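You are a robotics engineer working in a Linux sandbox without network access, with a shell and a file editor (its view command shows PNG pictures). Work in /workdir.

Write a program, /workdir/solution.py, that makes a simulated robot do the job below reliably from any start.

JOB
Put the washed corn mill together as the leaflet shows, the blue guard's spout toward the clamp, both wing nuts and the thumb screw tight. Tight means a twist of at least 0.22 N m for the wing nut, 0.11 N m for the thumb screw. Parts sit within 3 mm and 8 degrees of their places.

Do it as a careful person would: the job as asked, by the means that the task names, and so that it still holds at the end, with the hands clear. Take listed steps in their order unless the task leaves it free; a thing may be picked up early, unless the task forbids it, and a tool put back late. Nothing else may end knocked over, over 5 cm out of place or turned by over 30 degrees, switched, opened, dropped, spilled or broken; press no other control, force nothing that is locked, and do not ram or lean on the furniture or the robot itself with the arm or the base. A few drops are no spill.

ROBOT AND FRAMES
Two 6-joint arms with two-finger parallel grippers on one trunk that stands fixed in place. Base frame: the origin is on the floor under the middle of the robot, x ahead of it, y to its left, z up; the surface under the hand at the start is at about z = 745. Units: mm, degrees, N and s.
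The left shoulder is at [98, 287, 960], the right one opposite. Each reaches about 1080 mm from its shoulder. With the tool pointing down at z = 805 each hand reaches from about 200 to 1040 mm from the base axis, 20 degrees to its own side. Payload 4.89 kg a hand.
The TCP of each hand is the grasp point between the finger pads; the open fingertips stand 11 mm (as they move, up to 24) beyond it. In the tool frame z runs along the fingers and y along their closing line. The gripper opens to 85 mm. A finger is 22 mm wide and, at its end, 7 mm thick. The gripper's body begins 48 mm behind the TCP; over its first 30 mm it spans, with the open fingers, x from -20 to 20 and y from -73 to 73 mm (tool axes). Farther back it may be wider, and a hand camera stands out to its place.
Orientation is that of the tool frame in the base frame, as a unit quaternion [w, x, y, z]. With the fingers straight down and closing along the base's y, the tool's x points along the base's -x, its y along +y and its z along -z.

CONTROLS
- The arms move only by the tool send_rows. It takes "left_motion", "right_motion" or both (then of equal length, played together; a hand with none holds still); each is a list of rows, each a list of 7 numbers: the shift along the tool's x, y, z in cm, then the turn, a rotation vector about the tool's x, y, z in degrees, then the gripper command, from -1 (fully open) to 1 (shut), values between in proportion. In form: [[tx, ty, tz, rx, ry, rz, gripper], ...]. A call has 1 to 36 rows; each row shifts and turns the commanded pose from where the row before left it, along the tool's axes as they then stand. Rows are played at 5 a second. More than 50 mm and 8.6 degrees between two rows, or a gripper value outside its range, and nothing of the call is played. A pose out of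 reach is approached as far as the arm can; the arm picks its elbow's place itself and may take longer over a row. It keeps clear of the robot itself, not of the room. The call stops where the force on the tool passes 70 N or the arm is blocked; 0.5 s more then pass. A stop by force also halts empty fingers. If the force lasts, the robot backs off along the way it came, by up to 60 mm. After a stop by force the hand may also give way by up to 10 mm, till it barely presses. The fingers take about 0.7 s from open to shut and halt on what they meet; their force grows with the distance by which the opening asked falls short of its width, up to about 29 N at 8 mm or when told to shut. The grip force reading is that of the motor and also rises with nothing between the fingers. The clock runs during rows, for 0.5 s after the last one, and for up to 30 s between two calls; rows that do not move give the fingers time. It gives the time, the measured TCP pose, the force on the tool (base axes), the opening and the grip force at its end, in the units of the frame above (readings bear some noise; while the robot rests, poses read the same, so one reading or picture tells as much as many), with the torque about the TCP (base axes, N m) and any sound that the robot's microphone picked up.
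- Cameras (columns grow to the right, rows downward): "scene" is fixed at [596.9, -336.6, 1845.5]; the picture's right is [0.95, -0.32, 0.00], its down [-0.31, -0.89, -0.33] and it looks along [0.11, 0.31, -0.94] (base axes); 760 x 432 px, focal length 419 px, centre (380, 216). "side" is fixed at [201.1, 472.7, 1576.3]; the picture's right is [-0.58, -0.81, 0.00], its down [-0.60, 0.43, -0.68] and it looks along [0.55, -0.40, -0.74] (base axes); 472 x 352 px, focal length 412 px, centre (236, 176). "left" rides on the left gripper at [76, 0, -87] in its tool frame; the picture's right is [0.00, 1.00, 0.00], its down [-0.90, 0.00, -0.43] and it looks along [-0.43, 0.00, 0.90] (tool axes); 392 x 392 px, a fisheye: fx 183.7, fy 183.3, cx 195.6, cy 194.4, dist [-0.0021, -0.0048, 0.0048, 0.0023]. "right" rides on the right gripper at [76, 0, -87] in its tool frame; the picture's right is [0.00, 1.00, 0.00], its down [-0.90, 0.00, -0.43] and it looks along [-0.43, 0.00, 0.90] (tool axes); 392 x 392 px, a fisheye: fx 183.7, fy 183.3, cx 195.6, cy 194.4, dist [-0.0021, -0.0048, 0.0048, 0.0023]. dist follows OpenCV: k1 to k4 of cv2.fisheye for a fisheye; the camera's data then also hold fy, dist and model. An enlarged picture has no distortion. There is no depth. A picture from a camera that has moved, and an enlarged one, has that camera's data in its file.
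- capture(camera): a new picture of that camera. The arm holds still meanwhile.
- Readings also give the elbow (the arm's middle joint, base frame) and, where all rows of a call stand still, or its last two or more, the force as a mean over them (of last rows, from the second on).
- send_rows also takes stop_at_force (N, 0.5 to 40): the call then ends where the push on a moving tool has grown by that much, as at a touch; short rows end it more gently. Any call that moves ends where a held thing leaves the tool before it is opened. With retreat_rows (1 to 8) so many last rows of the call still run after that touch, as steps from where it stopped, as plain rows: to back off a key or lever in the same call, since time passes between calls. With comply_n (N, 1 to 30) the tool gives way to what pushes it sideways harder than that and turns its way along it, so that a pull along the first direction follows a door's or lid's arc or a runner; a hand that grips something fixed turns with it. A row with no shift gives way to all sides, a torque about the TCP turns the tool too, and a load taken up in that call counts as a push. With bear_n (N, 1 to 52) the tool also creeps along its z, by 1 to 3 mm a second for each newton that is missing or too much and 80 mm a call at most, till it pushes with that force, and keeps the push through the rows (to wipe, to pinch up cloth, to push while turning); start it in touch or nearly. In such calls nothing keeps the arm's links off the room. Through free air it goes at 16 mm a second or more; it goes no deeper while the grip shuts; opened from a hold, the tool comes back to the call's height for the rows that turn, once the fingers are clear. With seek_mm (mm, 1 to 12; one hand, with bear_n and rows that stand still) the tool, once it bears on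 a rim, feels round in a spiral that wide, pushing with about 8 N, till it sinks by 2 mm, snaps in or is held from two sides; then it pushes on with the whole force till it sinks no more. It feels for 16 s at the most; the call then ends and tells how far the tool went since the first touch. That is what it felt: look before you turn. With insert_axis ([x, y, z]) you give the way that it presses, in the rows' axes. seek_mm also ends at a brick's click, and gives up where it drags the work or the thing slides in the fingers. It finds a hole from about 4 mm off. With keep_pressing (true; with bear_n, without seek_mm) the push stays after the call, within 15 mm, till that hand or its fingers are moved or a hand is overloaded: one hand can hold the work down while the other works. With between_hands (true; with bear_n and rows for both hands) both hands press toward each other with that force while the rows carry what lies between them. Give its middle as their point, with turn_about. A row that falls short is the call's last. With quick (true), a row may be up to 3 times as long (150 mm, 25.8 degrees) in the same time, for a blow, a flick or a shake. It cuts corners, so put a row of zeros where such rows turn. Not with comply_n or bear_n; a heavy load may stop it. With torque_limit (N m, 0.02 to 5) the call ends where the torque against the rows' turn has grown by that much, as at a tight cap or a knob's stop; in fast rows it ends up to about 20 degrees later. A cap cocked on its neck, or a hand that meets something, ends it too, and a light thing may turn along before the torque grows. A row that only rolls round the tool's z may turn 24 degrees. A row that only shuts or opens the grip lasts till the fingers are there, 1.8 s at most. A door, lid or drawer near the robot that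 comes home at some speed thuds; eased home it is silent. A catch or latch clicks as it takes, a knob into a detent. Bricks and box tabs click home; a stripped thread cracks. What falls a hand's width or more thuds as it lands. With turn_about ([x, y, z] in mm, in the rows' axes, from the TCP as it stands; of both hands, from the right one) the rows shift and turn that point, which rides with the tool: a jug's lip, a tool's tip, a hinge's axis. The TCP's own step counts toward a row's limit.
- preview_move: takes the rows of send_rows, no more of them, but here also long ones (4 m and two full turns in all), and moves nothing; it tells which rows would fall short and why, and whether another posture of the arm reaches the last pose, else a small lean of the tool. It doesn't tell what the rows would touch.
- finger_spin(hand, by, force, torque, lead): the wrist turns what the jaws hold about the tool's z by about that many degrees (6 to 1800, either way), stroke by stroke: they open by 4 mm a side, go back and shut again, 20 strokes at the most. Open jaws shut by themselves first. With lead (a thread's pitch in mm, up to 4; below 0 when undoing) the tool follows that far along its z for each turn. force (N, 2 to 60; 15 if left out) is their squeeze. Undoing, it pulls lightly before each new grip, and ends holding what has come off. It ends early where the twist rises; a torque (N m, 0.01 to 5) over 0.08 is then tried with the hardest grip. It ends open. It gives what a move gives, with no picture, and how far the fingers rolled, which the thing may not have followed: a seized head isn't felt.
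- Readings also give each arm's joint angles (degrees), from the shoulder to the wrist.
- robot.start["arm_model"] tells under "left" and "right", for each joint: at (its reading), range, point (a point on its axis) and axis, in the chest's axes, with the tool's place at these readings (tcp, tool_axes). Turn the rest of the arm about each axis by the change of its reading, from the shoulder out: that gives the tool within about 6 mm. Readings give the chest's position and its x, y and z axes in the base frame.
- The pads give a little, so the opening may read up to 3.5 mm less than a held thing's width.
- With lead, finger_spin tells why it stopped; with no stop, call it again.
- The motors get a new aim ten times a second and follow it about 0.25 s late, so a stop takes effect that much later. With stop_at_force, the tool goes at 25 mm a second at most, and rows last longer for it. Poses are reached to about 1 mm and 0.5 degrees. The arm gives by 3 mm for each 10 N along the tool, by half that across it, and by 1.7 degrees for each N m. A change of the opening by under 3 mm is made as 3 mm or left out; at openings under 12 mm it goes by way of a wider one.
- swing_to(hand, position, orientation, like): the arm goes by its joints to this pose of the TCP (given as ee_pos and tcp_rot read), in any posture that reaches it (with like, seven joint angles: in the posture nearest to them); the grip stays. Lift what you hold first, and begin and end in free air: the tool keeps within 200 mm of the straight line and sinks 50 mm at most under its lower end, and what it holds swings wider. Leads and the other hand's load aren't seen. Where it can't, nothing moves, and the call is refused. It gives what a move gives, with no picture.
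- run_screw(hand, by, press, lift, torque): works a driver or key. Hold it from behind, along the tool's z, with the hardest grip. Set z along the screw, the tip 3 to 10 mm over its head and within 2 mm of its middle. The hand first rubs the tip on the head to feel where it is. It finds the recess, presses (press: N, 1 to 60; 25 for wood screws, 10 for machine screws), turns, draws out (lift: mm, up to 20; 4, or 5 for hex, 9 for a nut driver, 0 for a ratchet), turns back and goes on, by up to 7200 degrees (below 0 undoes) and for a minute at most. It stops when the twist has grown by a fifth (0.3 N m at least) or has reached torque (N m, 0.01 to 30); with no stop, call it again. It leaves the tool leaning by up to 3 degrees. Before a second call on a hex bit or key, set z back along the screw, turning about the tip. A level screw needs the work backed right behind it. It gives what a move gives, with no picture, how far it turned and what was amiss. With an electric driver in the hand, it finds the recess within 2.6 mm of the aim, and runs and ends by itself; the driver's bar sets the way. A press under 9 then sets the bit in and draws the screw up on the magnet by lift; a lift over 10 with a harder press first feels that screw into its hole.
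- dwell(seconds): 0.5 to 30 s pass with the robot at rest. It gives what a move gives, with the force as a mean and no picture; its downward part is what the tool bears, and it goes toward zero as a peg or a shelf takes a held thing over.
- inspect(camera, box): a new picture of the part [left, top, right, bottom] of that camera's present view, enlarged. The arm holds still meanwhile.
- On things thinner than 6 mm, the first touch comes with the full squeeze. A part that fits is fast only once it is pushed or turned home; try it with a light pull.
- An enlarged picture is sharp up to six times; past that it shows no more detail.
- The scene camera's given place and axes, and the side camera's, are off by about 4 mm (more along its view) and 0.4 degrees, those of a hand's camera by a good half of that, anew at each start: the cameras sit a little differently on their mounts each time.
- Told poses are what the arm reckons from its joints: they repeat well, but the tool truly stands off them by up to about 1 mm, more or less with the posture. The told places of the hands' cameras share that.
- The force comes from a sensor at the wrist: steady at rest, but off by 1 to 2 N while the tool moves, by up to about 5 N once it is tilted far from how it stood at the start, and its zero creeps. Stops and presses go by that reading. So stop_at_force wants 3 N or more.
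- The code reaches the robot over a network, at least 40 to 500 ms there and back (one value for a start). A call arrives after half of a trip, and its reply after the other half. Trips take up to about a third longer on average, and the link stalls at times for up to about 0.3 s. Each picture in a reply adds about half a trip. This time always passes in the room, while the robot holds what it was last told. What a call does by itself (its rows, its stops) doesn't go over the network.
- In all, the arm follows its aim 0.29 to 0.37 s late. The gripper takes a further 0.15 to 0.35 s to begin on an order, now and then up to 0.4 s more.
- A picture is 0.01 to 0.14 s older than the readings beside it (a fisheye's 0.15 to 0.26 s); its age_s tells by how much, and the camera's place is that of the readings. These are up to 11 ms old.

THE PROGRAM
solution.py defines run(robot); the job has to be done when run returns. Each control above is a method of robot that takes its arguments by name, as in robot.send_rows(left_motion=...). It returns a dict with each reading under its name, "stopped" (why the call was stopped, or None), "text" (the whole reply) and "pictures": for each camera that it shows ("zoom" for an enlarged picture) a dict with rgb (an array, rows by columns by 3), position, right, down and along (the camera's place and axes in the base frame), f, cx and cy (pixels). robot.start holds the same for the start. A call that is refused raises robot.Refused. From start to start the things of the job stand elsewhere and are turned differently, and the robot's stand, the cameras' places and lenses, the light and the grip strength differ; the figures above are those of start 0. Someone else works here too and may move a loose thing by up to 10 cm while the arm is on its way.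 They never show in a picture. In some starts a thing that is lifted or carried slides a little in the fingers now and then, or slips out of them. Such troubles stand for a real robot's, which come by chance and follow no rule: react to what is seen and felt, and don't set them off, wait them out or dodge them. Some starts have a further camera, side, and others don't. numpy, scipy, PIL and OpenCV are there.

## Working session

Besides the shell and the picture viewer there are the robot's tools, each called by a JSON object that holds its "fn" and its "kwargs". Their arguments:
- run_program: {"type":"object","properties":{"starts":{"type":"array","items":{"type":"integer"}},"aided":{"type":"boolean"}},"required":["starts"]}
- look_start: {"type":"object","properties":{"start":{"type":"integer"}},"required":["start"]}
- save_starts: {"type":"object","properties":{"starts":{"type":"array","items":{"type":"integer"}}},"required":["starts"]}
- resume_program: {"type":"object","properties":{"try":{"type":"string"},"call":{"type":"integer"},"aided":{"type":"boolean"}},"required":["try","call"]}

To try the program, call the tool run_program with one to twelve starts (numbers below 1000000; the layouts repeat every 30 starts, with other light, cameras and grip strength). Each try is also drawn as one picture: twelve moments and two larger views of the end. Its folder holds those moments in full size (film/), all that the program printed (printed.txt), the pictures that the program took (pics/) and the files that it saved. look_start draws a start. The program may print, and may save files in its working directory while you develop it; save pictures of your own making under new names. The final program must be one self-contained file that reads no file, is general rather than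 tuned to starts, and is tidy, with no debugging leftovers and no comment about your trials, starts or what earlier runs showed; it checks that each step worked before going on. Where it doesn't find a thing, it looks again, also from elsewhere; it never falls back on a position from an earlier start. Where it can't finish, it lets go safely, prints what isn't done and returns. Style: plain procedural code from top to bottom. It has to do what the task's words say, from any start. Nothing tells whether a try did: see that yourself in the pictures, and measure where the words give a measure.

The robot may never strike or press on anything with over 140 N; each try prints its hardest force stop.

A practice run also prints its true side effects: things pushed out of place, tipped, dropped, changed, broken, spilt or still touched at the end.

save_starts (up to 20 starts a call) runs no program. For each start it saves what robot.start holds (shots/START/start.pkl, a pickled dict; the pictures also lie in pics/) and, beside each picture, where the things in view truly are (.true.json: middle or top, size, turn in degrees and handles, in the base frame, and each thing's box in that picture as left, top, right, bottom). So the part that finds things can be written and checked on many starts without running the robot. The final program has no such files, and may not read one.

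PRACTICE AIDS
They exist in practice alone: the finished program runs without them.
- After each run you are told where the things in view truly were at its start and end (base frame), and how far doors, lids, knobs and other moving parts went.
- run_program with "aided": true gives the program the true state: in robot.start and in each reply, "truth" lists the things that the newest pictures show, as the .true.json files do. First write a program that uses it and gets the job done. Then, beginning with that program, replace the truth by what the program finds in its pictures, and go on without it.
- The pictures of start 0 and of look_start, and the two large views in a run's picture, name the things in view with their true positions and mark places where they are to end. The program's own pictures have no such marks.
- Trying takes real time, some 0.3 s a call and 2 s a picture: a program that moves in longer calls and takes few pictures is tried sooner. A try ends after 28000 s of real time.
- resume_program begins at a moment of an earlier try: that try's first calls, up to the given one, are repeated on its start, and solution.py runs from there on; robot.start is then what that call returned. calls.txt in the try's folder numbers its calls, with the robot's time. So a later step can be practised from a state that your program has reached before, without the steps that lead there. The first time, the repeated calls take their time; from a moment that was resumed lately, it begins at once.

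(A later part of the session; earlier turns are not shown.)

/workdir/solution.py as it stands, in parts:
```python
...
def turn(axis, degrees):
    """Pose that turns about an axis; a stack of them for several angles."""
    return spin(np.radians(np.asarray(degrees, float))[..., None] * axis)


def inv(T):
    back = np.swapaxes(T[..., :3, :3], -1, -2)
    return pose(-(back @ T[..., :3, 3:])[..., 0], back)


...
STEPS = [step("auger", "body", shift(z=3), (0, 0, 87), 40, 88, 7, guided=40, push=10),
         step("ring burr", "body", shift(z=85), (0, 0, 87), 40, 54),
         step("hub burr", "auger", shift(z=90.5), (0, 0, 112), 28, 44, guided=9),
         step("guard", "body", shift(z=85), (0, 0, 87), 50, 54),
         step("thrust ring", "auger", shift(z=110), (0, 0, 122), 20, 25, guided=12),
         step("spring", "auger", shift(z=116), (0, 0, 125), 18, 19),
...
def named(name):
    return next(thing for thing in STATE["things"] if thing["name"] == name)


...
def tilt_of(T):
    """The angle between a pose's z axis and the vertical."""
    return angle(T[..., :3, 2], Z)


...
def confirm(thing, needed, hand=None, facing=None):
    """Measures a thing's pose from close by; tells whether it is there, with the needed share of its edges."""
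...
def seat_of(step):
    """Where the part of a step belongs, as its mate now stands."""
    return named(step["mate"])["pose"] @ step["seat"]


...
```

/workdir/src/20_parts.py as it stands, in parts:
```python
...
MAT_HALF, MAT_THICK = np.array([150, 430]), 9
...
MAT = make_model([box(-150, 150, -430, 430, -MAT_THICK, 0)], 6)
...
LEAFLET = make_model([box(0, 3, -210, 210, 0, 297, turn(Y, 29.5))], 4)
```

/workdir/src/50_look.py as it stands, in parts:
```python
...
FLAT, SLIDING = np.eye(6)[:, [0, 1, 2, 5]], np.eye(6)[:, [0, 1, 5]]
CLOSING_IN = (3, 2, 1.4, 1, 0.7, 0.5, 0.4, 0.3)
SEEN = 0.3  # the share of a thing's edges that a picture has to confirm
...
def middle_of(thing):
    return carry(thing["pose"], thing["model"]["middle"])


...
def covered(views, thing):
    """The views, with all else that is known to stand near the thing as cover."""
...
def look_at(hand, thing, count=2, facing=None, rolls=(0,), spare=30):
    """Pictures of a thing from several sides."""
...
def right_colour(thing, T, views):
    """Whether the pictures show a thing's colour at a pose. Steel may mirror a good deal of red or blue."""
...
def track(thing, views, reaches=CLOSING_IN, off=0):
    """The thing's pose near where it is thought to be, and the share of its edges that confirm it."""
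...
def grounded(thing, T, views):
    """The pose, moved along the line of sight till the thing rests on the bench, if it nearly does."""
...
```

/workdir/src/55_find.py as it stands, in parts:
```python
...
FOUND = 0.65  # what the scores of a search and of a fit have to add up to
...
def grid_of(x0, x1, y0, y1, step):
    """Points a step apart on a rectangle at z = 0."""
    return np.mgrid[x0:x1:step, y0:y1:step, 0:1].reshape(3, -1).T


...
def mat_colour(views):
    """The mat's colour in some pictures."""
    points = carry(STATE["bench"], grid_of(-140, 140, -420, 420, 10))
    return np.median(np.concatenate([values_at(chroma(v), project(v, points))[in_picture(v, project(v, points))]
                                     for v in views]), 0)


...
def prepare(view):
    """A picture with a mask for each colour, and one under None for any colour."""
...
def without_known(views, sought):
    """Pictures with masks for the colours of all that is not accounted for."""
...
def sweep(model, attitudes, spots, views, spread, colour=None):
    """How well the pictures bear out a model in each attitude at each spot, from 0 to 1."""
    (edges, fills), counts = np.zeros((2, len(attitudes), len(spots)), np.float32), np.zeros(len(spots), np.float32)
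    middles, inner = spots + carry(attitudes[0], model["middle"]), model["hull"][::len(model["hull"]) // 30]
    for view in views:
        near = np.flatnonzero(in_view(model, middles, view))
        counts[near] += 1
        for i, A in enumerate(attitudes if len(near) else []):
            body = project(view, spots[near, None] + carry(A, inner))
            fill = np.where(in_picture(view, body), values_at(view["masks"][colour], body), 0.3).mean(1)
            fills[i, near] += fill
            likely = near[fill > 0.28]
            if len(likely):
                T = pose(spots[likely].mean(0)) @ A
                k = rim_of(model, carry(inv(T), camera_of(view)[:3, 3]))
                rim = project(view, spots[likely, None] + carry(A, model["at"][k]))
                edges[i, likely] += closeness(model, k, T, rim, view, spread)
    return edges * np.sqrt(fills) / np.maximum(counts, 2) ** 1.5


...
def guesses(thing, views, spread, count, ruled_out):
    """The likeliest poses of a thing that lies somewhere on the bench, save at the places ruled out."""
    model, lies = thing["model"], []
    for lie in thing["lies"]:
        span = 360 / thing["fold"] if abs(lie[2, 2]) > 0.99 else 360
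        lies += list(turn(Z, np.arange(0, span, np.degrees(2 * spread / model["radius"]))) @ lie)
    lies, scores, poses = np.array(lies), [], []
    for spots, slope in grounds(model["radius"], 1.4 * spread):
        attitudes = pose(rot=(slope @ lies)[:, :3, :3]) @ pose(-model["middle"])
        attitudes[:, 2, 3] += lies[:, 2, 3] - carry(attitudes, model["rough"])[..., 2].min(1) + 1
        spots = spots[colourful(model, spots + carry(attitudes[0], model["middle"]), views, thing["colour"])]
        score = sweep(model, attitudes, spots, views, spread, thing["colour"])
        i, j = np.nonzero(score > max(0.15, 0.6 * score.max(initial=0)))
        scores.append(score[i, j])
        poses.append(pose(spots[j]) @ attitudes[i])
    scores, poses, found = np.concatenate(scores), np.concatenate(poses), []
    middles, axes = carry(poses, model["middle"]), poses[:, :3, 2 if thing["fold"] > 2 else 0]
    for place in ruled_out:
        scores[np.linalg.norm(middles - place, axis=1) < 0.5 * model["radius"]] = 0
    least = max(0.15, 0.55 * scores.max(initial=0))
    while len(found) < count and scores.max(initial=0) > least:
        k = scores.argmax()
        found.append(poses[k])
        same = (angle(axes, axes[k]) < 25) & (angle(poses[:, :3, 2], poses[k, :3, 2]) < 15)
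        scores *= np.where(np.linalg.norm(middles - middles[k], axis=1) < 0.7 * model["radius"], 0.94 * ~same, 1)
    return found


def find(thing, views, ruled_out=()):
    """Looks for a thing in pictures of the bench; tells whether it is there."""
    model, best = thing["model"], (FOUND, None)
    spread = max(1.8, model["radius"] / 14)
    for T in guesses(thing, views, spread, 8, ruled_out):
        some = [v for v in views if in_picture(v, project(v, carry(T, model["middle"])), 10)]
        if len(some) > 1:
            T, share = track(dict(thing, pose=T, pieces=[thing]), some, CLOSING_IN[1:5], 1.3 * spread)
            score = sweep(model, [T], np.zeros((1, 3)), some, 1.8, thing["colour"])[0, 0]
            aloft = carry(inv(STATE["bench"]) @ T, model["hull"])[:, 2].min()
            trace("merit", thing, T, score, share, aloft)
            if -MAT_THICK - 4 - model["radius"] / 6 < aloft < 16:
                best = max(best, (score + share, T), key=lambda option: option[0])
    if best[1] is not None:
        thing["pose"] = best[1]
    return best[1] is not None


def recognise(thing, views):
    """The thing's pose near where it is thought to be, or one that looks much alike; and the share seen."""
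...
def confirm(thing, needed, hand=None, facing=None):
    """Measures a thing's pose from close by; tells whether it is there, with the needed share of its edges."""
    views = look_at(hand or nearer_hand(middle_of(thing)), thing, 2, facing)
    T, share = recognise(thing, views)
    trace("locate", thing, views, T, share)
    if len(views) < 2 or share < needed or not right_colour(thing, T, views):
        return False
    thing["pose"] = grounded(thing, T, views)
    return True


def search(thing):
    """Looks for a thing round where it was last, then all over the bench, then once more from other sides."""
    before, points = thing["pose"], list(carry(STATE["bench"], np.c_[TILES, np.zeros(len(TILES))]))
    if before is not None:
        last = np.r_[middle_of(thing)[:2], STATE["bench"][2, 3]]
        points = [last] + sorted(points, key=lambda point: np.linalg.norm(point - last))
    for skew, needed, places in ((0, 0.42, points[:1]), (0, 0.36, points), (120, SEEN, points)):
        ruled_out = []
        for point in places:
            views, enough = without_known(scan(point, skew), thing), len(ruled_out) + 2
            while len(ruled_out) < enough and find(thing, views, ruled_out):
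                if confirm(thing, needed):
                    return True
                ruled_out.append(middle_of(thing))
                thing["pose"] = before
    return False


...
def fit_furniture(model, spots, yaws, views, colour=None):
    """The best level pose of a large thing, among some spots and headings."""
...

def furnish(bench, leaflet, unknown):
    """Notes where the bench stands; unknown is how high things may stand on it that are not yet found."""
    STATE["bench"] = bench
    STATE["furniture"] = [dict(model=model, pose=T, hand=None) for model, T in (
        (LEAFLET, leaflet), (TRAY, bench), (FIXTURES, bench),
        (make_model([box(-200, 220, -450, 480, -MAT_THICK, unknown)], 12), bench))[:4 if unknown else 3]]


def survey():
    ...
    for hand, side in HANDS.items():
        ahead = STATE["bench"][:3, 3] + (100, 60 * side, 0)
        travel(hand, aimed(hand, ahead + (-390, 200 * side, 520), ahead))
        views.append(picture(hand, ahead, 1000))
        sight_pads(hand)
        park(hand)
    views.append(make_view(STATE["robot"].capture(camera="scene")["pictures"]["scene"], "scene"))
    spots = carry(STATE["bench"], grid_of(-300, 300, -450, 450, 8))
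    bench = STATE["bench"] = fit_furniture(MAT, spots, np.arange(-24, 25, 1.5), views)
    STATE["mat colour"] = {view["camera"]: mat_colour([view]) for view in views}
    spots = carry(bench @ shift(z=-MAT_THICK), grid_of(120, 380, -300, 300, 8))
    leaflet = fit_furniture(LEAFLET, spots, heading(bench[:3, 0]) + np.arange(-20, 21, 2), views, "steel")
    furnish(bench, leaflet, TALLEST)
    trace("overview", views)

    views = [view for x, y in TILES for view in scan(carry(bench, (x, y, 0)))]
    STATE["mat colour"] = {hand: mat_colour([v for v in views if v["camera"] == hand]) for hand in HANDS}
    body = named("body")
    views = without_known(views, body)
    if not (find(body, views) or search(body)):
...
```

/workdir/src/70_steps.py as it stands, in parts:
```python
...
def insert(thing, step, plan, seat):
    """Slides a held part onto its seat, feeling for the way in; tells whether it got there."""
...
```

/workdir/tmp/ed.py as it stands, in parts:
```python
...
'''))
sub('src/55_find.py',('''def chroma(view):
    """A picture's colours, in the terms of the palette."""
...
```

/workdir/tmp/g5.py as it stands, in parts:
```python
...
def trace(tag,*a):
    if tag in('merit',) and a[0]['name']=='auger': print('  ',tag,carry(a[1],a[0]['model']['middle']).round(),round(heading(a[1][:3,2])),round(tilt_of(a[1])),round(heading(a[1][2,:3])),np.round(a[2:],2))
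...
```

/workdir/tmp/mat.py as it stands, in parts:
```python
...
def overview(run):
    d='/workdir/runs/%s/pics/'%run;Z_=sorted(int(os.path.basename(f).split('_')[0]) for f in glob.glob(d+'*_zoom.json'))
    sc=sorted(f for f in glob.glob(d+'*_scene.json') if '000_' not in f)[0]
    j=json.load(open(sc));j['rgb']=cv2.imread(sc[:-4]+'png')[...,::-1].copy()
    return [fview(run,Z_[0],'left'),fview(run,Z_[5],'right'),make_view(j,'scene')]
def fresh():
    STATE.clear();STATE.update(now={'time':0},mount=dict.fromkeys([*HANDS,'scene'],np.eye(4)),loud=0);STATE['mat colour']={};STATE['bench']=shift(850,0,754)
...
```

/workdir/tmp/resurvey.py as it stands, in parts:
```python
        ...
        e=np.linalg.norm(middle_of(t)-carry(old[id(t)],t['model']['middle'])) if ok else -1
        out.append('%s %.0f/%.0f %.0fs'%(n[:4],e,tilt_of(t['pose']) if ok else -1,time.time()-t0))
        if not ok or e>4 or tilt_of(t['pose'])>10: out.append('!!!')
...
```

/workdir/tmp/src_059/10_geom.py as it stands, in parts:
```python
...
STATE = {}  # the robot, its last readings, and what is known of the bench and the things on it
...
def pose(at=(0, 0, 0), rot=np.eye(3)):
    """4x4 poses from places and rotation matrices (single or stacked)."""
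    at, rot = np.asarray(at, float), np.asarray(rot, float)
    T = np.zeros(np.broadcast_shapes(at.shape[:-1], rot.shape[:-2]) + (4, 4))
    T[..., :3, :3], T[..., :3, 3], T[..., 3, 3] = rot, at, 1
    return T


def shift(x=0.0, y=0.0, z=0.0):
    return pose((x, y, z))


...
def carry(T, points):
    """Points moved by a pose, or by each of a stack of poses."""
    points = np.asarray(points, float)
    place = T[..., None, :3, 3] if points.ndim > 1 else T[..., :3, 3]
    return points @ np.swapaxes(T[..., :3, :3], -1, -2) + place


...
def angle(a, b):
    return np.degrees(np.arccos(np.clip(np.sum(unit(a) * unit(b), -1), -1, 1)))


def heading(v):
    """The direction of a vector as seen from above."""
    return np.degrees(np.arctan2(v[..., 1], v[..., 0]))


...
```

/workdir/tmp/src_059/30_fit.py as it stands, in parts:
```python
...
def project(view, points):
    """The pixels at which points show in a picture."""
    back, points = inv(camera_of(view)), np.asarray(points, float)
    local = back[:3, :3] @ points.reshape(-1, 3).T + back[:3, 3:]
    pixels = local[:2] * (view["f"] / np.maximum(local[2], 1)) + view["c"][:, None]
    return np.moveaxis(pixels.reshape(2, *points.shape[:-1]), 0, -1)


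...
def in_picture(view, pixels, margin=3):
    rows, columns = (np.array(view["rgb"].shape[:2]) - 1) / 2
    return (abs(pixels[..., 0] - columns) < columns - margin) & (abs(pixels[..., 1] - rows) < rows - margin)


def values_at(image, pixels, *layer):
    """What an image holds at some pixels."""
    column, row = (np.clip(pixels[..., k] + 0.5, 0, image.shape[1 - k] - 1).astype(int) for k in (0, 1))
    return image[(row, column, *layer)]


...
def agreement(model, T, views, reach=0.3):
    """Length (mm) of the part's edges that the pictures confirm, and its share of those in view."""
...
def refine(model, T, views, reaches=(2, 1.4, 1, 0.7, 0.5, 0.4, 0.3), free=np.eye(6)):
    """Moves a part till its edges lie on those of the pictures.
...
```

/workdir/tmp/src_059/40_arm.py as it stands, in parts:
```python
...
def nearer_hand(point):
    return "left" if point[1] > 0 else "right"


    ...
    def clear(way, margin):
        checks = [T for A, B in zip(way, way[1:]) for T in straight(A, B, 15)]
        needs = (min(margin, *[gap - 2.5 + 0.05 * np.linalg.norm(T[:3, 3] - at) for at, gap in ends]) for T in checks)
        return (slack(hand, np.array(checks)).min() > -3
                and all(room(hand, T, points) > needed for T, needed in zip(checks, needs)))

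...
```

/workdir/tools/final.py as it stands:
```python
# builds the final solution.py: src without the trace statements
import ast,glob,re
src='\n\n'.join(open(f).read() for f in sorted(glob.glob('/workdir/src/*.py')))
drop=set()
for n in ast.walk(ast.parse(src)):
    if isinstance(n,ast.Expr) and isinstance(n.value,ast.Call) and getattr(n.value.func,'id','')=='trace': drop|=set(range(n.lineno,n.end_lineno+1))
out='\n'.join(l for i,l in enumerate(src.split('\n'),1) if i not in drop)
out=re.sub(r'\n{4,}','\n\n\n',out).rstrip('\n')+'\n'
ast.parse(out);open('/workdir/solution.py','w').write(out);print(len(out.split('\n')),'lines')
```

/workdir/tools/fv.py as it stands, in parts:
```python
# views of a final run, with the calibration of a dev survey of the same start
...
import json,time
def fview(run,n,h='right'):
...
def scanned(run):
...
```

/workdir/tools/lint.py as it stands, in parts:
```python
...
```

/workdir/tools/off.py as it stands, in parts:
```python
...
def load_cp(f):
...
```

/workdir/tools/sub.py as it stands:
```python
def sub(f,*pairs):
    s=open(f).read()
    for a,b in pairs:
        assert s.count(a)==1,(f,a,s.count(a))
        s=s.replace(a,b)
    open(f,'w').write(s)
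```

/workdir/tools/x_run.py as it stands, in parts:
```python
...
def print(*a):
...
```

```bash
cd /workdir && sed -n 1,215p src/65_move.py
```

```text
# ---------------------------------------------------------------- picking up and setting down


def attitudes_at_rest(thing):
    """The attitudes in which a thing may be set down."""
    hinges = thing["hinges"]
    if hinges is ANY_WAY and thing["hand"]:
        hinges = [heading(thing["grip"][1, :3])]
    elif hinges is ANY_WAY:
        hinges = level_line(thing) + np.arange(0, 180, 180 if 20 < tilt_of(thing["pose"]) < 160 else 60)
    tilts = {sign * tilt for tilt in thing["rests"] for sign in (1, -1)}
    return [turn(X, tilt) @ turn(Z, -hinge) for tilt in tilts for hinge in hinges[:None if tilt else 1]]


def landing(thing, T):
    """How a thing comes to lie that is let go at a pose."""
    points = carry(T, thing["model"]["hull"])
    rights = tilt_of(T) < thing["rights"] + 1
    return about(points[np.argmin(points[:, 2])], swing(T[:3, 2], Z)) @ T if rights else T


def free_rests(thing, attitudes):
    """Poses in which a thing could be set down on the mat, well clear of the rest."""
    points, model = obstacles([thing]), thing["model"]
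    grid = np.mgrid[-120:121:20, -400:401:20].reshape(2, -1).T
    spots = carry(STATE["bench"], np.c_[grid, np.zeros(len(grid))])
    merit = (np.minimum(KDTree(points[:, :2]).query(spots[:, :2])[0], 110)
             + np.minimum((MAT_HALF - np.abs(grid)).min(1), 60)
             + 0.5 * np.minimum(np.max([slack(hand, pose(spots + 30 * Z) @ DOWN) for hand in HANDS], 0), 40)
             - 0.06 * np.linalg.norm(spots - middle_of(thing), axis=1))
    rests = []
    for _ in range(3):
        spot = spots[np.argmax(merit)]
        merit[np.linalg.norm(spots - spot, axis=1) < 110] = -np.inf
        for attitude in attitudes:
            T = attitude @ pose(-model["middle"])
            T = shift(z=-carry(T, model["hull"])[:, 2].min()) @ T
            rests += list(pose(spot) @ turn(Z, np.arange(0, 360, 30)) @ T)
    tree = KDTree(points)
    return np.array([T for T in rests if tree.query(carry(T, model["rough"]))[0].min() > 15
                     and floor_under(carry(T, model["rough"])).min() >= STATE["bench"][2, 3]]).reshape(-1, 4, 4)


def plan_relay(thing, onward, hands, attitudes=None):
    """A move that sets the thing down so that onward(thing) finds a better way from there."""
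    rests, best = free_rests(thing, attitudes or attitudes_at_rest(thing)), None
    rights = tilt_of(rests) < thing["rights"] + 1
    costs = tilt_of(rests) / 20 + 4 * ~rights
    for _ in range(6):
        plan = plan_move(thing, rests, costs, 25 * Z, hands, fall=8) if len(rests) else None
        if plan is None:
            break
        lying = dict(thing, pose=landing(thing, plan["goal"]), hand=None, pieces=[thing])
        after = onward(lying, hands=tuple(HANDS))
        if after is None and rights.any():
            after = plan_move(lying, rests[rights], 20, 25 * Z, fall=8)
        plan["cost"] += 80 if after is None else 2 * after["cost"]
        if best is None or plan["cost"] < best["cost"]:
            best = plan
        if after is not None and after["cost"] < EASY:
            break
        apart = np.linalg.norm(carry(rests - plan["goal"], thing["model"]["middle"]), axis=1)
        costs[(apart < 30) & (angle(rests[:, :3, 2], plan["goal"][:3, 2]) < 40)] += 3
    return best


def in_hand(thing):
    """Measures how a held thing sits in the fingers; tells whether it could.

    One picture shows depth poorly. So the first, taken before the lift, only centres the thing,
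    and the later ones show by how much it has slid since."""
    hand, model = thing["hand"], thing["model"]
    views = covered([picture(hand, middle_of(thing), 2 * model["radius"] + 25)], thing)
    tool = tool_of(hand)
    motions = np.kron(np.eye(2), tool[:3, :3])

    def fit(T, free=motions):
        T = refine(model, T, views, CLOSING_IN, free)
        return (*agreement(model, T, views), T)

    if thing["shown"] is None:
        T = refine(model, thing["pose"], views, CLOSING_IN, motions[:, [0, 1, 3, 5]])
        _, thing["share"], shown = fit(T)
        trace("held", thing, views, T, shown, thing["share"])
        thing.update(pose=T, grip=inv(tool) @ T, shown=inv(tool) @ shown)
        return thing["share"] > SEEN
    before = tool @ thing["shown"]
    fits = [fit(before, motions[:, [0, 1, 2, 4]]), fit(before)]
    if fits[1][0] < 1.1 * fits[0][0]:
        fits.pop()  # sliding along the pads is the likelier way to move
    if fits[-1][1] < max(0.75 * thing["share"], SEEN):
        pads = tool @ shift(z=finger_tip(thing["width"]) - 6)
        moves = [*turn(Y, range(-90, 91, 6)), *turn(X, range(-24, 25, 8)),
                 *[shift(x, 0, z) for x in range(-9, 10, 3) for z in (-4, 0, 4, 8)]]
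        starts = [pads @ M @ inv(pads) @ before for M in moves]
        starts += [before @ turn(Z, a) for a in range(15, 360, 15) if thing["name"] == "auger"]
        starts.sort(key=lambda T: -agreement(model, T, views, 1.0)[0])
        fits += [fit(T) for T in starts[:6]]
    _, share, T = max(fits, key=lambda result: result[0])
    marks = model["middle"] + model["radius"] * np.array([Z, -Z, X * (thing["fold"] < 24)])
    slid = np.linalg.norm(carry(T, marks) - carry(before, marks), axis=1).max() > 1.5
    trace("slid", thing, views, before, T, share, slid)
    sure = share > max(0.62 * thing["share"], SEEN)
    if slid and sure:
        T = T @ inv(before) @ thing["pose"]
        thing.update(pose=T, shown=inv(tool) @ T @ inv(thing["grip"]) @ thing["shown"], grip=inv(tool) @ T)
    return sure


def let_go(hand, width):
    """Opens the fingers and draws them back."""
    if held_by(hand):
        held_by(hand)["hand"] = None
    set_fingers(hand, width)
    glide(hand, STATE["aim"][hand] @ shift(z=-BACK_OFF))


def pick(thing, plan, lift):
    """Pinches a thing and lifts it; tells whether it is in the hand."""
    hand = plan["hand"]
    thing["tried"].append(thing["pose"] @ plan["hold"])
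    set_fingers(hand, plan["wide"])
    if not travel(hand, thing["pose"] @ plan["hold"] @ shift(z=-BACK_OFF)):
        return False
    if not centre(hand, thing):
        return False
    grasp = thing["pose"] @ plan["hold"]
    spare = headroom(grasp, plan["width"])
    low = shift(z=-spare - 0.3) @ grasp if spare < 2.5 else grasp  # the tips brush the mat beside a flat thing
    if glide(hand, low @ shift(z=-20)) and glide(hand, low, 5, stop_at_force=12):
        set_fingers(hand, 0)
        off = (inv(grasp) @ tool_of(hand))[:3, 3]
        trace("shut", hand, off, plan["width"])
        if -4.5 < opening_of(hand) - plan["width"] < 6 and opening_of(hand) > SHUT:
            grip = shift(-off[0], 0, -off[2]) @ inv(plan["hold"])
            thing.update(hand=hand, width=plan["width"], grip=grip, pose=tool_of(hand) @ grip, shown=None)
            if in_hand(thing):
                if glide(hand, pose(lift) @ STATE["aim"][hand], 20) and thing["hand"]:
                    return True
    let_go(hand, plan["wide"])
    return False


def lower(thing, level, width):
    """Lowers a held thing till it touches, or till the hand is at a level, and lets go."""
    hand = thing["hand"]
    goal = shift(z=level - STATE["aim"][hand][2, 3]) @ STATE["aim"][hand]
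    if glide(hand, shift(z=6) @ goal, 4, stop_at_force=8):
        glide(hand, shift(z=-0.5) @ goal, 2, stop_at_force=8)
    thing.update(hand=None, pose=landing(thing, thing["pose"]))
    set_fingers(hand, width)
    aside = pose(-25 * unit(goal[:3, 2] * [1, 1, 0])) @ STATE["aim"][hand]
    if abs(goal[2, 1]) > 0.5 and room(hand, aside, obstacles([thing])) > 0:
        glide(hand, aside, 3)  # a finger under the thing has to come out level, or it would lift it
    let_go(hand, width)


def set_down(thing, onward=lambda thing, hands: dict(cost=0)):
    """Sets a held thing down on the mat, if may be so that onward(thing) finds a good way from there."""
    hand = thing["hand"]
    for attitudes in (None, [pose(rot=thing["pose"][:3, :3])]):
        plan = thing["hand"] and plan_relay(thing, onward, None, attitudes)
        trace("plan", thing, plan)
        if plan:
            goal = plan["above"] @ plan["goal"] @ inv(thing["grip"])
            if travel(hand, shift(z=min(thing["model"]["radius"] + 10, 50)) @ goal):
                lower(thing, goal[2, 3], plan["wide_there"])
    if thing["hand"]:
        points = placed(thing, "rough")
        lower(thing, STATE["aim"][hand][2, 3] - np.min(points[:, 2] - floor_under(points)), thing["width"] + 10)


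def plan_nudge(thing):
    """A hand, and the poses at which its shut fingers begin and end a push toward free space; or None."""
    others, own, middle = obstacles([thing], middle_of(thing)), placed(thing, "hull"), middle_of(thing)
    tree, rough = KDTree(others[:, :2]), placed(thing, "rough")
    leans = [UPRIGHT, *[turn(axis, a) for a in (30, -30, 55, -55) for axis in (Y, X)]]

    def freedom(way):
        there = rough + NUDGE * way
        floor = floor_under(there[:, None] + 20 * np.array([X, Y, -X, -Y]))
        blocked = floor_under(there).max() > floor_under(rough).max()
        stretch = max(np.linalg.norm(middle + NUDGE * way - shoulder(nearer_hand(middle))) - 920, 0)
        return min(tree.query(there[:, :2])[0].min(), 70) - 25 * (np.ptp(floor) > 0) - 100 * blocked - stretch

    for way in sorted(turn(Z, range(0, 360, 30))[:, :3, 0], key=freedom, reverse=True)[:6]:
        behind = middle - (np.max((middle - own) @ way) + 15) * way
        for lean, roll, hand in product(leans, (90, -90, 0, 180), HANDS):
            A = pose(behind) @ turn(Z, heading(way) + roll) @ lean @ DOWN @ shift(z=-finger_tip(0))
            stroke = np.array([pose(s * way) @ A for s in np.linspace(0, NUDGE + 8, 6)])
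            stroke = shift(z=1.5 - min(headroom(T, 0) for T in stroke)) @ stroke
            ends = stroke[[0, -1]] @ shift(z=-BACK_OFF)
            if (slack(hand, np.r_[stroke, ends]).min() > 0 and clearance(hand, stroke[2], 0, own) < -1
                    and all(clearance(hand, T, 0, own) > 1 for T in (stroke[0], ends[0]))
                    and all(clearance(hand, T, 0, others) > 2 for T in np.r_[stroke, ends])):
                return hand, stroke[0], stroke[-1]
    return None


def nudge(thing):
    """Pushes a thing that can't be pinched where it lies a little way off."""
    plan = plan_nudge(thing)
    trace("nudge", thing["name"], plan and plan[2][:3, 3] - plan[1][:3, 3])
    if plan is not None:
        hand, begin, end = plan
        set_fingers(hand, 0)
        if travel(hand, begin @ shift(z=-BACK_OFF)):
            if glide(hand, begin, 5, stop_at_force=8):
                glide(hand, end, 4, stop_at_force=10)
                moved = (STATE["aim"][hand] - begin)[:3, 3]
                thing["pose"] = pose(moved - 8 * unit(moved)) @ thing["pose"]
            let_go(hand, 0)


def fetch(thing, onward):
```

```bash
cd /workdir && rm -rf tmp/src_061 && cp -r src tmp/src_061 && ./py - <<'EOF'
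import sys;sys.path.insert(0,'tools')
from sub import sub
sub('src/55_find.py',
('''def find(thing, views, ruled_out=()):
    """Looks for a thing in pictures of the bench; tells whether it is there."""
    model, best = thing["model"], (FOUND, None)
''','''def find(thing, views, ruled_out=(), least=FOUND):
    """Looks for a thing in pictures of the bench; tells whether it is there."""
    model, best = thing["model"], (least, None)
'''),
('''    views = look_at(hand or nearer_hand(middle_of(thing)), thing, 2, facing)
    T, share = recognise(thing, views)
    trace("locate", thing, views, T, share)
    if len(views) < 2 or share < needed or not right_colour(thing, T, views):
        return False
    thing["pose"] = grounded(thing, T, views)
    return True
''','''    before, views = thing["pose"], look_at(hand or nearer_hand(middle_of(thing)), thing, 2, facing)
    for afresh in (False, True):  # it may be in these pictures, but lie otherwise than was thought
        if len(views) < 2 or afresh and not find(thing, without_known(views, thing)):
            break
        T, share = recognise(thing, views)
        trace("locate", thing, views, T, share)
        if share >= needed and right_colour(thing, T, views):
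            thing["pose"] = grounded(thing, T, views)
            return True
    thing["pose"] = before
    return False
'''),
('''then all over the bench, then once more from other sides."""''','''then all over the bench, then again from other sides."""'''),
('''    for skew, needed, places in ((0, 0.42, points[:1]), (0, 0.36, points), (120, SEEN, points)):
''','''    for skew, least, needed, places in ((0, FOUND, 0.42, points[:1]), (0, FOUND, 0.36, points),
                                        (120, FOUND - 0.1, 0.36, points), (60, FOUND, SEEN, points)):
'''),
('find(thing, views, ruled_out):','find(thing, views, ruled_out, least):'),
('''def furnish(''','''def slide_mat(bench, views):
    """The mat's pose, slid along its length till it covers its own colour: its short edges alone leave doubt."""
    views, poses = [prepare(view) for view in views], bench @ pose(np.arange(-300, 301, 4)[:, None] * Y)
    faces = [project(view, carry(poses, grid_of(-140, 141, -425, 426, 10))) for view in views]
    cover = np.mean([np.where(in_picture(view, face), values_at(view["masks"]["mat"], face), 0.7)
                     for view, face in zip(views, faces)], (0, 2))
    edges = sweep(MAT, [pose(rot=bench[:3, :3])], poses[:, :3, 3], views, 6)[0]
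    return refine(MAT, poses[np.argmax(edges * cover ** 3)], views, (4, 3, 3, 2), SLIDING)


def furnish('''),
('''    bench = STATE["bench"] = fit_furniture(MAT, spots, np.arange(-24, 25, 1.5), views)
    STATE["mat colour"] = {view["camera"]: mat_colour([view]) for view in views}
''','''    STATE["bench"] = fit_furniture(MAT, spots, np.arange(-24, 25, 1.5), views)
    STATE["mat colour"] = {view["camera"]: mat_colour([view]) for view in views}
    bench = STATE["bench"] = slide_mat(STATE["bench"], views)
'''))
EOF
cat > tmp/mat3.py <<'EOF'
exec(open('/workdir/tmp/mat.py').read())
runs=[r.split('/')[-1] for r in sorted(glob.glob('/workdir/runs/0[3-6]*')) if len(glob.glob(r+'/pics/*_scene.json'))>1 and len(glob.glob(r+'/pics/*_zoom.json'))>10][::-1][int(sys.argv[1])::2]
t00=time.time();out=[]
for run in runs:
    if time.time()-t00>150: break
    fresh();V=overview(run);spots=carry(STATE["bench"], grid_of(-300, 300, -450, 450, 8));yaws=np.arange(-24, 25, 1.5)
    STATE['bench']=fit_furniture(MAT,spots,yaws,V);STATE["mat colour"] = {view["camera"]: mat_colour([view]) for view in V}
    B=slide_mat(STATE['bench'],V)
    spots = carry(B @ shift(z=-MAT_THICK), grid_of(120, 380, -300, 300, 8));d=(B-STATE['bench'])[:2,3];STATE['bench']=B
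    L = fit_furniture(LEAFLET, spots, heading(B[:3, 0]) + np.arange(-20, 21, 2), V, "steel")
    print(int(run.split('start')[1])%30,run,B[:2,3].round(),'moved',d.round(),'leaflet',(L-B)[:2,3].round(),round(heading(L[:3,0])),flush=True)
EOF
(./py tmp/mat3.py 0 > tmp/rs0.txt 2>&1 &); ./py tmp/mat3.py 1 > tmp/rs1.txt 2>&1; sleep 6; cat tmp/rs0.txt tmp/rs1.txt | sort -n | sed 's/  */ /g'
```

```text
0 043_start30 [823. -43.] moved [ 0. -0.] leaflet [238. 3.] 2
0 051_start90 [815. -41.] moved [ 0. -0.] leaflet [234. -0.] 3
1 043_start31 [814. 13.] moved [ 0. -0.] leaflet [222. 79.] 2
2 043_start32 [812. -89.] moved [-1. -0.] leaflet [217. 52.] 3
2 050_start62 [814. -93.] moved [ 0. -0.] leaflet [215. 55.] 3
3 040_start3 [865. -44.] moved [ 0. -0.] leaflet [216. -54.] 11
3 043_start33 [864. -37.] moved [-0. 0.] leaflet [224. -55.] 11
4 043_start34 [869. -93.] moved [-0. -0.] leaflet [192. 70.] 5
4 051_start94 [858. -87.] moved [-1. -0.] leaflet [195. 68.] 5
4 056_start124 [868. -89.] moved [-0. -0.] leaflet [192. 68.] 6
5 043_start35 [816. -86.] moved [0. 0.] leaflet [222. -57.] -2
5 051_start95 [817. -89.] moved [0. 0.] leaflet [209. -55.] -4
5 058_start125 [814. -89.] moved [ 0. -0.] leaflet [217. -56.] -4
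6 056_start96 [870. -91.] moved [ 0. -0.] leaflet [211. 33.] 6
6 058_start126 [862. -89.] moved [ 0. -0.] leaflet [214. 30.] 6
7 045_start37 [818. 11.] moved [0. 0.] leaflet [187. -21.] 1
7 050_start67 [817. 10.] moved [-0. 0.] leaflet [182. -18.] 0
7 056_start97 [808. 9.] moved [-0. 0.] leaflet [186. -20.] 0
7 058_start127 [821. 5.] moved [ 0. -0.] leaflet [183. -14.] 0
8 045_start38 [817. 11.] moved [-0. 0.] leaflet [163. -14.] -1
8 058_start128 [818. 13.] moved [0. 0.] leaflet [179. -19.] 1
9 058_start129 [920. -26.] moved [ 0. -0.] leaflet [209. -9.] 6
10 051_start100 [815. -39.] moved [-0. -0.] leaflet [197. 10.] 2
10 058_start130 [810. -40.] moved [-1. 0.] leaflet [206. 13.] 3
11 045_start41 [ 813. -178.] moved [-0. 9.] leaflet [212. 4.] 0
11 056_start101 [ 814. -189.] moved [-0. -0.] leaflet [203. 17.] -2
11 059_start131 [ 818. -192.] moved [0. 0.] leaflet [201. 18.] -2
12 059_start132 [816. -88.] moved [ 0. -0.] leaflet [216. 66.] -6
12 060_start132 [816. -88.] moved [0. 0.] leaflet [220. 69.] -7
12 061_start132 [816. -88.] moved [-0. -0.] leaflet [207. 66.] -5
13 051_start103 [ 816. -193.] moved [ 0. -8.] leaflet [182. 1.] 1
13 059_start133 [ 817. -193.] moved [-0. -0.] leaflet [181. 2.] 0
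13 060_start133 [ 817. -192.] moved [-0. -0.] leaflet [181. 3.] 0
13 061_start133 [ 817. -193.] moved [-0. -0.] leaflet [181. 2.] 0
14 056_start104 [817. -83.] moved [ 0. -0.] leaflet [206. -56.] 3
14 059_start134 [817. -81.] moved [-0. -0.] leaflet [196. -56.] 5
15 045_start45 [816. -43.] moved [ 0. -0.] leaflet [204. 50.] -4
15 050_start75 [818. -40.] moved [ 1. -0.] leaflet [201. 51.] -4
15 059_start135 [819. -37.] moved [ 0. -0.] leaflet [203. 48.] -3
16 059_start136 [812. -39.] moved [-0. -0.] leaflet [200. -42.] 2
17 040_start17 [ 818. -186.] moved [ 0. -0.] leaflet [214. -16.] 1
17 045_start47 [ 812. -185.] moved [-0. 0.] leaflet [224. -22.] 2
17 050_start77 [ 818. -192.] moved [ 0. -5.] leaflet [219. -14.] 0
17 061_start137 [ 814. -190.] moved [ -1. -99.] leaflet [206. -14.] 0
18 040_start18 [819. -81.] moved [0. 0.] leaflet [221. 21.] 11
18 051_start108 [822. -81.] moved [ 0. -0.] leaflet [221. 23.] 11
18 061_start138 [814. -80.] moved [-0. 0.] leaflet [223. 21.] 9
19 040_start19 [817. -38.] moved [0. 0.] leaflet [185. -82.] -1
19 045_start49 [812. -35.] moved [-0. -0.] leaflet [189. -81.] 0
19 050_start79 [814. -41.] moved [-0. -0.] leaflet [192. -79.] 1
19 056_start109 [813. -40.] moved [0. 0.] leaflet [186. -76.] 0
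19 061_start139 [815. -40.] moved [-0. 0.] leaflet [205. -77.] -2
20 046_start20 [861. -37.] moved [-0. 0.] leaflet [199. -1.] -1
20 061_start140 [868. -43.] moved [ 0. -6.] leaflet [187. 5.] 1
21 046_start21 [ 818. -144.] moved [ 0. -0.] leaflet [227. -40.] 9
21 048_start51 [ 817. -142.] moved [-0. 0.] leaflet [234. -45.] 10
22 046_start22 [817. -90.] moved [0. 0.] leaflet [218. 24.] -4
23 046_start23 [875. -35.] moved [ 1. -0.] leaflet [253. -77.] 4
23 048_start53 [870. -31.] moved [-0. 0.] leaflet [251. -82.] 6
24 046_start24 [ 867. -143.] moved [-1. 0.] leaflet [197. 67.] 1
24 048_start54 [ 869. -136.] moved [ 0. -0.] leaflet [189. 63.] 2
25 047_start25 [ 811. -128.] moved [-0. -0.] leaflet [226. -85.] -5
26 047_start26 [ 807. -187.] moved [-0. 0.] leaflet [233. 27.] -6
26 048_start56 [ 817. -183.] moved [-0. 0.] leaflet [233. 23.] -6
27 047_start27 [813. -36.] moved [-0. -0.] leaflet [221. 66.] 8
28 047_start28 [821. 11.] moved [0. 0.] leaflet [181. -9.] 4
28 048_start28 [821. 12.] moved [0. 0.] leaflet [167. -9.] 2
28 048_start58 [817. 10.] moved [ 0. -0.] leaflet [183. -9.] 3
28 050_start88 [819. 9.] moved [-0. 0.] leaflet [183. -8.] 4
29 047_start29 [816. 11.] moved [ 0. -0.] leaflet [198. 10.] -3
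```

```bash
cd /workdir && cat > tmp/g6.py <<'EOF'
exec(open('/workdir/tools/fv.py').read())
load_cp('tmp/cp140.pkl');t=named('auger');STATE['loud']=0
named('body')['pose']=pose((796,4,754))@turn(Z,136)@pose(-named('body')['model']['middle']*[1,1,0])
def trace(*a): pass
def look_at(*a,**k): return W
for a,b,c,d in ((327,329,331,333),(396,398,400,402)):
    t['pose']=None;find(t,without_known([fview('061_start140',a),fview('061_start140',b)],t));W=[fview('061_start140',c),fview('061_start140',d)]
    for need in (.36,.47,.47): print(need,confirm(t,need),middle_of(t).round(),round(tilt_of(t['pose'])))
load_cp('runs/060_start132/cp_survey.pkl');STATE['loud']=0;cup=named('cup');B=named('body')['pose']=pose((785,-28,754))@turn(Z,-27)
for s in STEPS[:6]:
    t=named(s['part']);t['pose']=seat_of(s);t['seat']=inv(B)@t['pose']
for a,b in ((415,417),(423,425),(428,430)):
    W=[fview('059_start132',a),fview('059_start132',b)];cup['pose']=seat_of(STEPS[6]);print('132',a,confirm(cup,SEEN),middle_of(cup).round())
for a,b in ((485,488),(499,501)):
    W=[fview('059_start132',a),fview('059_start132',b)];cup['pose']=pose((705,-185,765))@turn(Z,65)@turn(X,90)@pose(-cup['model']['middle']);print('132',a,confirm(cup,SEEN),middle_of(cup).round())
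EOF
./py tmp/g6.py; ./py tools/final.py; ./py tools/lint.py | grep -v "unused local"; cp solution.py tmp/solution_062.py
```

```text
0.36 True [1000.  -92.  769.] 88
0.47 True [1002.  -94.  769.] 89
0.47 True [1002.  -94.  769.] 89
0.36 False [994. -92. 775.] 73
0.47 False [994. -92. 775.] 73
0.47 False [994. -92. 775.] 73
132 415 False [785. -28. 893.]
132 423 False [785. -28. 893.]
132 428 False [785. -28. 893.]
132 485 False [ 705. -185.  765.]
132 499 False [ 705. -185.  765.]
2121 lines
unused globals ['run']
long lines []
```

```bash
cd /workdir && cat > tmp/g7.py <<'EOF'
exec(open('/workdir/tools/fv.py').read())
load_cp('tmp/cp140.pkl');t=named('auger');STATE['loud']=0;B0=named('body')['pose']
B1=pose((796,4,754))@turn(Z,136)@pose(-named('body')['model']['middle']*[1,1,0])
def trace(*a): pass
SRC=open('/workdir/src/55_find.py').read()
VAR={'base':[],
 'tilt':[('& (angle(poses[:, :3, 2], poses[k, :3, 2]) < 15)','& (angle(poses[:, :3, 2], poses[k, :3, 2]) < 15) & (abs(tilt_of(poses)-tilt_of(poses[k]))<5)')],
 'neutral':[('np.where(in_picture(view, body), values_at','np.where(in_picture(view, body) & values_at(view["masks"][None], body), values_at')],
 'fine':[('max(1.8, model["radius"] / 14)','max(1.8, model["radius"] / 26)')],
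 'flat':[('T, share = track(dict(thing, pose=T, pieces=[thing]), some, CLOSING_IN[1:5], 1.3 * spread)','T, share = track(dict(thing, pose=T, pieces=[thing]), some, CLOSING_IN[1:5], .7 * spread)')]}
for names in eval(sys.argv[1]):
    s=SRC
    for n in names:
        for a,b in VAR[n]: assert a in s;s=s.replace(a,b)
    exec(s);out=[];t0=time.time()
    for c,d,B in ((234,236,B0),(327,329,B1),(396,398,B1),(335,337,B1),(404,407,B1),(238,240,B0),(331,333,B1),(400,402,B1)):
        named('body')['pose']=B;t['pose']=None;t['model']['rims'].clear()
        W=[fview('061_start140',c),fview('061_start140',d)];ok=find(t,without_known(W,t),(),.5)
        if not ok: out.append('none');continue
        W=[fview('061_start140',331),fview('061_start140',333)] if c==400 else [fview('061_start140',400),fview('061_start140',402)];named('body')['pose']=B1
        e='%.0f/%.0f'%(np.linalg.norm(middle_of(t)-(1002,-94,769)),tilt_of(t['pose']));T,sh=recognise(t,W);out.append(e+'>%.2f'%sh)
    print(names,' '.join(out),'%.0fs'%(time.time()-t0),flush=True)
EOF
(./py tmp/g7.py "[('base',),('tilt',),('neutral',),('tilt','neutral')]" > tmp/rs0.txt 2>&1 &); ./py tmp/g7.py "[('fine',),('fine','neutral'),('flat','tilt')]" ; sleep 2; cat tmp/rs0.txt
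```

```text
('fine',) 12/68>0.23 14/68>0.23 14/71>0.22 10/68>0.23 9/69>0.21 13/69>0.22 none 10/64>0.21 45s
('fine', 'neutral') 20/74>0.22 20/78>0.21 23/78>0.21 10/68>0.23 9/69>0.21 18/86>0.26 8/64>0.23 10/64>0.21 53s
('flat', 'tilt') 28/65>0.19 13/69>0.23 10/64>0.23 15/67>0.21 16/76>0.27 15/70>0.22 11/76>0.29 11/76>0.30 41s
('base',) 9/59>0.22 8/68>0.23 10/73>0.25 15/81>0.27 11/67>0.22 18/85>0.26 5/75>0.29 4/76>0.45 37s
('tilt',) 9/59>0.22 8/68>0.23 10/73>0.25 3/76>0.52 3/75>0.34 9/74>0.24 10/84>0.46 10/83>0.35 39s
('neutral',) 3/78>0.52 8/68>0.23 5/62>0.23 15/81>0.27 11/67>0.22 18/85>0.26 5/75>0.29 4/76>0.45 41s
```

```bash
cd /workdir && cat > tmp/g8.py <<'EOF'
exec(open('/workdir/tools/fv.py').read())
load_cp('tmp/cp140.pkl');t=named('auger');STATE['loud']=0;B0=named('body')['pose'];m=t['model']
B1=pose((796,4,754))@turn(Z,136)@pose(-named('body')['model']['middle']*[1,1,0])
def trace(*a): pass
TRUE=pose((1002,-94,769))@turn(Z,136)@turn(Y,89)@turn(Z,-112)@pose(-m['middle'])
named('body')['pose']=B1;t['pose']=TRUE;TRUE=recognise(t,[fview('061_start140',331),fview('061_start140',333)])[0]
def d(T): return '%s h%.0f t%.0f r%.0f'%((carry(T,m['middle'])-(1002,-94,769)).round().astype(int),heading(T[:3,2]),tilt_of(T),heading(T[2,:3]))
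print(d(TRUE))
for c,e,B in eval(sys.argv[1]):
    named('body')['pose']=B;t['pose']=None
    V=without_known([fview('061_start140',c),fview('061_start140',e)],t);V1=[dict(v,masks={**v['masks'],'steel':v['masks'][None]|True}) for v in V]
    sp=m['radius']/14;O=np.zeros((1,3))
    def rep(T):
        return ' coarse %.2f (edges %.2f) fine %.2f share %.2f'%(sweep(m,[T],O,V,sp,'steel')[0,0],sweep(m,[T],O,V1,sp,'steel')[0,0],sweep(m,[T],O,V,1.8,'steel')[0,0],agreement(m,T,covered(V,dict(t,pose=T,pieces=[t])),.5)[1])
    print(c,'TRUE',rep(TRUE));T=refine(m,TRUE,covered(V,dict(t,pose=TRUE,pieces=[t])),CLOSING_IN[1:5],SLIDING);print('   slid',d(T),rep(T))
    for T in guesses(t,V,sp,8,())[:4]:
        U=track(dict(t,pose=T,pieces=[t]),V,CLOSING_IN[1:5],1.3*sp)[0]
        print('   G',d(T),rep(T),'->',d(U),rep(U))
EOF
(./py tmp/g8.py "((327,329,B1),(396,398,B1),(335,337,B1))" > tmp/rs0.txt 2>&1 &); ./py tmp/g8.py "((331,333,B1),(400,402,B1))" ; sleep 5; cat tmp/rs0.txt; sed -n 180,197p src/30_fit.py
```

```text
[0 0 0] h136 t89 r68
331 TRUE  coarse 0.61 (edges 0.86) fine 0.51 share 0.49
   slid [0 0 0] h136 t89 r68  coarse 0.61 (edges 0.87) fine 0.52 share 0.49
   G [-14  11  -2] h146 t77 r172  coarse 0.54 (edges 0.63) fine 0.34 share 0.15 -> [-4  3  0] h147 t75 r171  coarse 0.62 (edges 0.74) fine 0.43 share 0.22
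   G [-61  51   0] h139 t90 r180  coarse 0.17 (edges 0.30) fine 0.10 share 0.04 -> [-50  36  13] h141 t84 r-172  coarse 0.27 (edges 0.43) fine 0.16 share 0.10
   G [-115    4    0] h98 t90 r-60  coarse 0.00 (edges 0.00) fine 0.00 share 0.01 -> [-118   -2   -6] h104 t90 r-61  coarse 0.00 (edges 0.00) fine 0.00 share 0.00
   G [-121   -3    0] h115 t90 r180  coarse 0.00 (edges 0.00) fine 0.00 share 0.00 -> [-123   -4    0] h113 t89 r178  coarse 0.00 (edges 0.00) fine 0.00 share 0.00
400 TRUE  coarse 0.60 (edges 0.86) fine 0.50 share 0.51
   slid [0 0 0] h135 t89 r68  coarse 0.61 (edges 0.86) fine 0.51 share 0.53
   G [-14  11  -2] h146 t77 r172  coarse 0.56 (edges 0.66) fine 0.37 share 0.15 -> [-3  2 -1] h146 t76 r-174  coarse 0.61 (edges 0.74) fine 0.42 share 0.24
   G [-115   -3    0] h98 t90 r-60  coarse 0.00 (edges 0.00) fine 0.00 share 0.00 -> [-119    0   -2] h98 t91 r-61  coarse 0.00 (edges 0.00) fine 0.00 share 0.00
   G [-61  45   0] h147 t90 r180  coarse 0.17 (edges 0.29) fine 0.10 share 0.03 -> [-43  32  10] h142 t82 r-168  coarse 0.34 (edges 0.50) fine 0.22 share 0.12
   G [-14   5  -1] h163 t76 r176  coarse 0.44 (edges 0.55) fine 0.25 share 0.10 -> [-7  5 -2] h159 t61 r170  coarse 0.62 (edges 0.71) fine 0.42 share 0.23
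[0 0 0] h136 t89 r68
327 TRUE  coarse 0.54 (edges 0.70) fine 0.35 share 0.26
   slid [ 1 -1  0] h137 t89 r68  coarse 0.56 (edges 0.73) fine 0.40 share 0.35
   G [-14  11  -1] h146 t77 r52  coarse 0.55 (edges 0.59) fine 0.33 share 0.20 -> [-7  4  3] h148 t68 r61  coarse 0.60 (edges 0.68) fine 0.40 share 0.31
   G [-14  11  -3] h130 t80 r49  coarse 0.47 (edges 0.53) fine 0.25 share 0.13 -> [-8  3  5] h145 t75 r46  coarse 0.59 (edges 0.67) fine 0.37 share 0.28
   G [-14  18  -7] h-34 t103 r-52  coarse 0.37 (edges 0.41) fine 0.16 share 0.07 -> [-8  7  1] h-27 t114 r-43  coarse 0.48 (edges 0.53) fine 0.29 share 0.26
396 TRUE  coarse 0.57 (edges 0.71) fine 0.37 share 0.27
   slid [0 0 0] h136 t89 r68  coarse 0.59 (edges 0.72) fine 0.41 share 0.29
   G [-14  11  -1] h146 t77 r52  coarse 0.55 (edges 0.58) fine 0.32 share 0.17 -> [-8  2  6] h145 t73 r50  coarse 0.62 (edges 0.70) fine 0.42 share 0.28
   G [-14  11  -3] h130 t80 r49  coarse 0.46 (edges 0.53) fine 0.24 share 0.12 -> [-4  3 -1] h145 t75 r46  coarse 0.61 (edges 0.67) fine 0.39 share 0.27
   G [-14   5  -1] h163 t76 r176  coarse 0.38 (edges 0.43) fine 0.19 share 0.12 -> [-7  4  4] h148 t59 r165  coarse 0.60 (edges 0.65) fine 0.38 share 0.28
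   G [-14  18  -7] h-34 t103 r-52  coarse 0.37 (edges 0.42) fine 0.16 share 0.07 -> [-9  8  3] h-28 t115 r-49  coarse 0.50 (edges 0.56) fine 0.30 share 0.24
335 TRUE  coarse 0.61 (edges 0.76) fine 0.44 share 0.28
   slid [0 1 0] h136 t89 r68  coarse 0.59 (edges 0.75) fine 0.42 share 0.31
   G [-14  11  -1] h146 t77 r52  coarse 0.52 (edges 0.57) fine 0.29 share 0.14 -> [-1  2 -2] h139 t76 r61  coarse 0.63 (edges 0.72) fine 0.44 share 0.28
   G [-14  18  -6] h131 t84 r-67  coarse 0.45 (edges 0.52) fine 0.25 share 0.14 -> [-13  15  -4] h139 t79 r-76  coarse 0.56 (edges 0.62) fine 0.37 share 0.22
   G [-21  -2  52] h0 t0 r0  coarse 0.33 (edges 0.45) fine 0.17 share 0.06 -> [-21  -3  47] h-148 t22 r29  coarse 0.52 (edges 0.62) fine 0.33 share 0.16
   G [-14  -2   0] h163 t76 r56  coarse 0.36 (edges 0.45) fine 0.21 share 0.09 -> [-10   4   9] h146 t61 r47  coarse 0.60 (edges 0.70) fine 0.39 share 0.25
def jiggle(model, T, views, size):
    """Draws a pose that is about size mm off toward the pictures' edges, by random trials that close in."""
    chance = np.random.default_rng(0)
    for spread in np.geomspace(size, 0.9, 7):
        moves = chance.normal(size=(250, 6)) * spread * np.repeat([0.6, 1 / model["radius"]], 3)
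        poses, scores = T @ about_middle(model, moves), np.zeros(len(moves))
        for view in views:
            k = seen_edges(model, T, view)
            k = k[::len(k) // 80 + 1]
            if len(k):
                scores += closeness(model, k, T, project(view, carry(poses, model["at"][k])), view, spread)
        T = T @ about_middle(model, moves[np.argsort(-scores)[:8]].mean(0))
    return T


def about_middle(model, moves):
    """Poses for small moves (shift, rotation vector) about a model's middle."""
    return about(model["middle"], pose(moves[..., :3]) @ spin(moves[..., 3:]))
```

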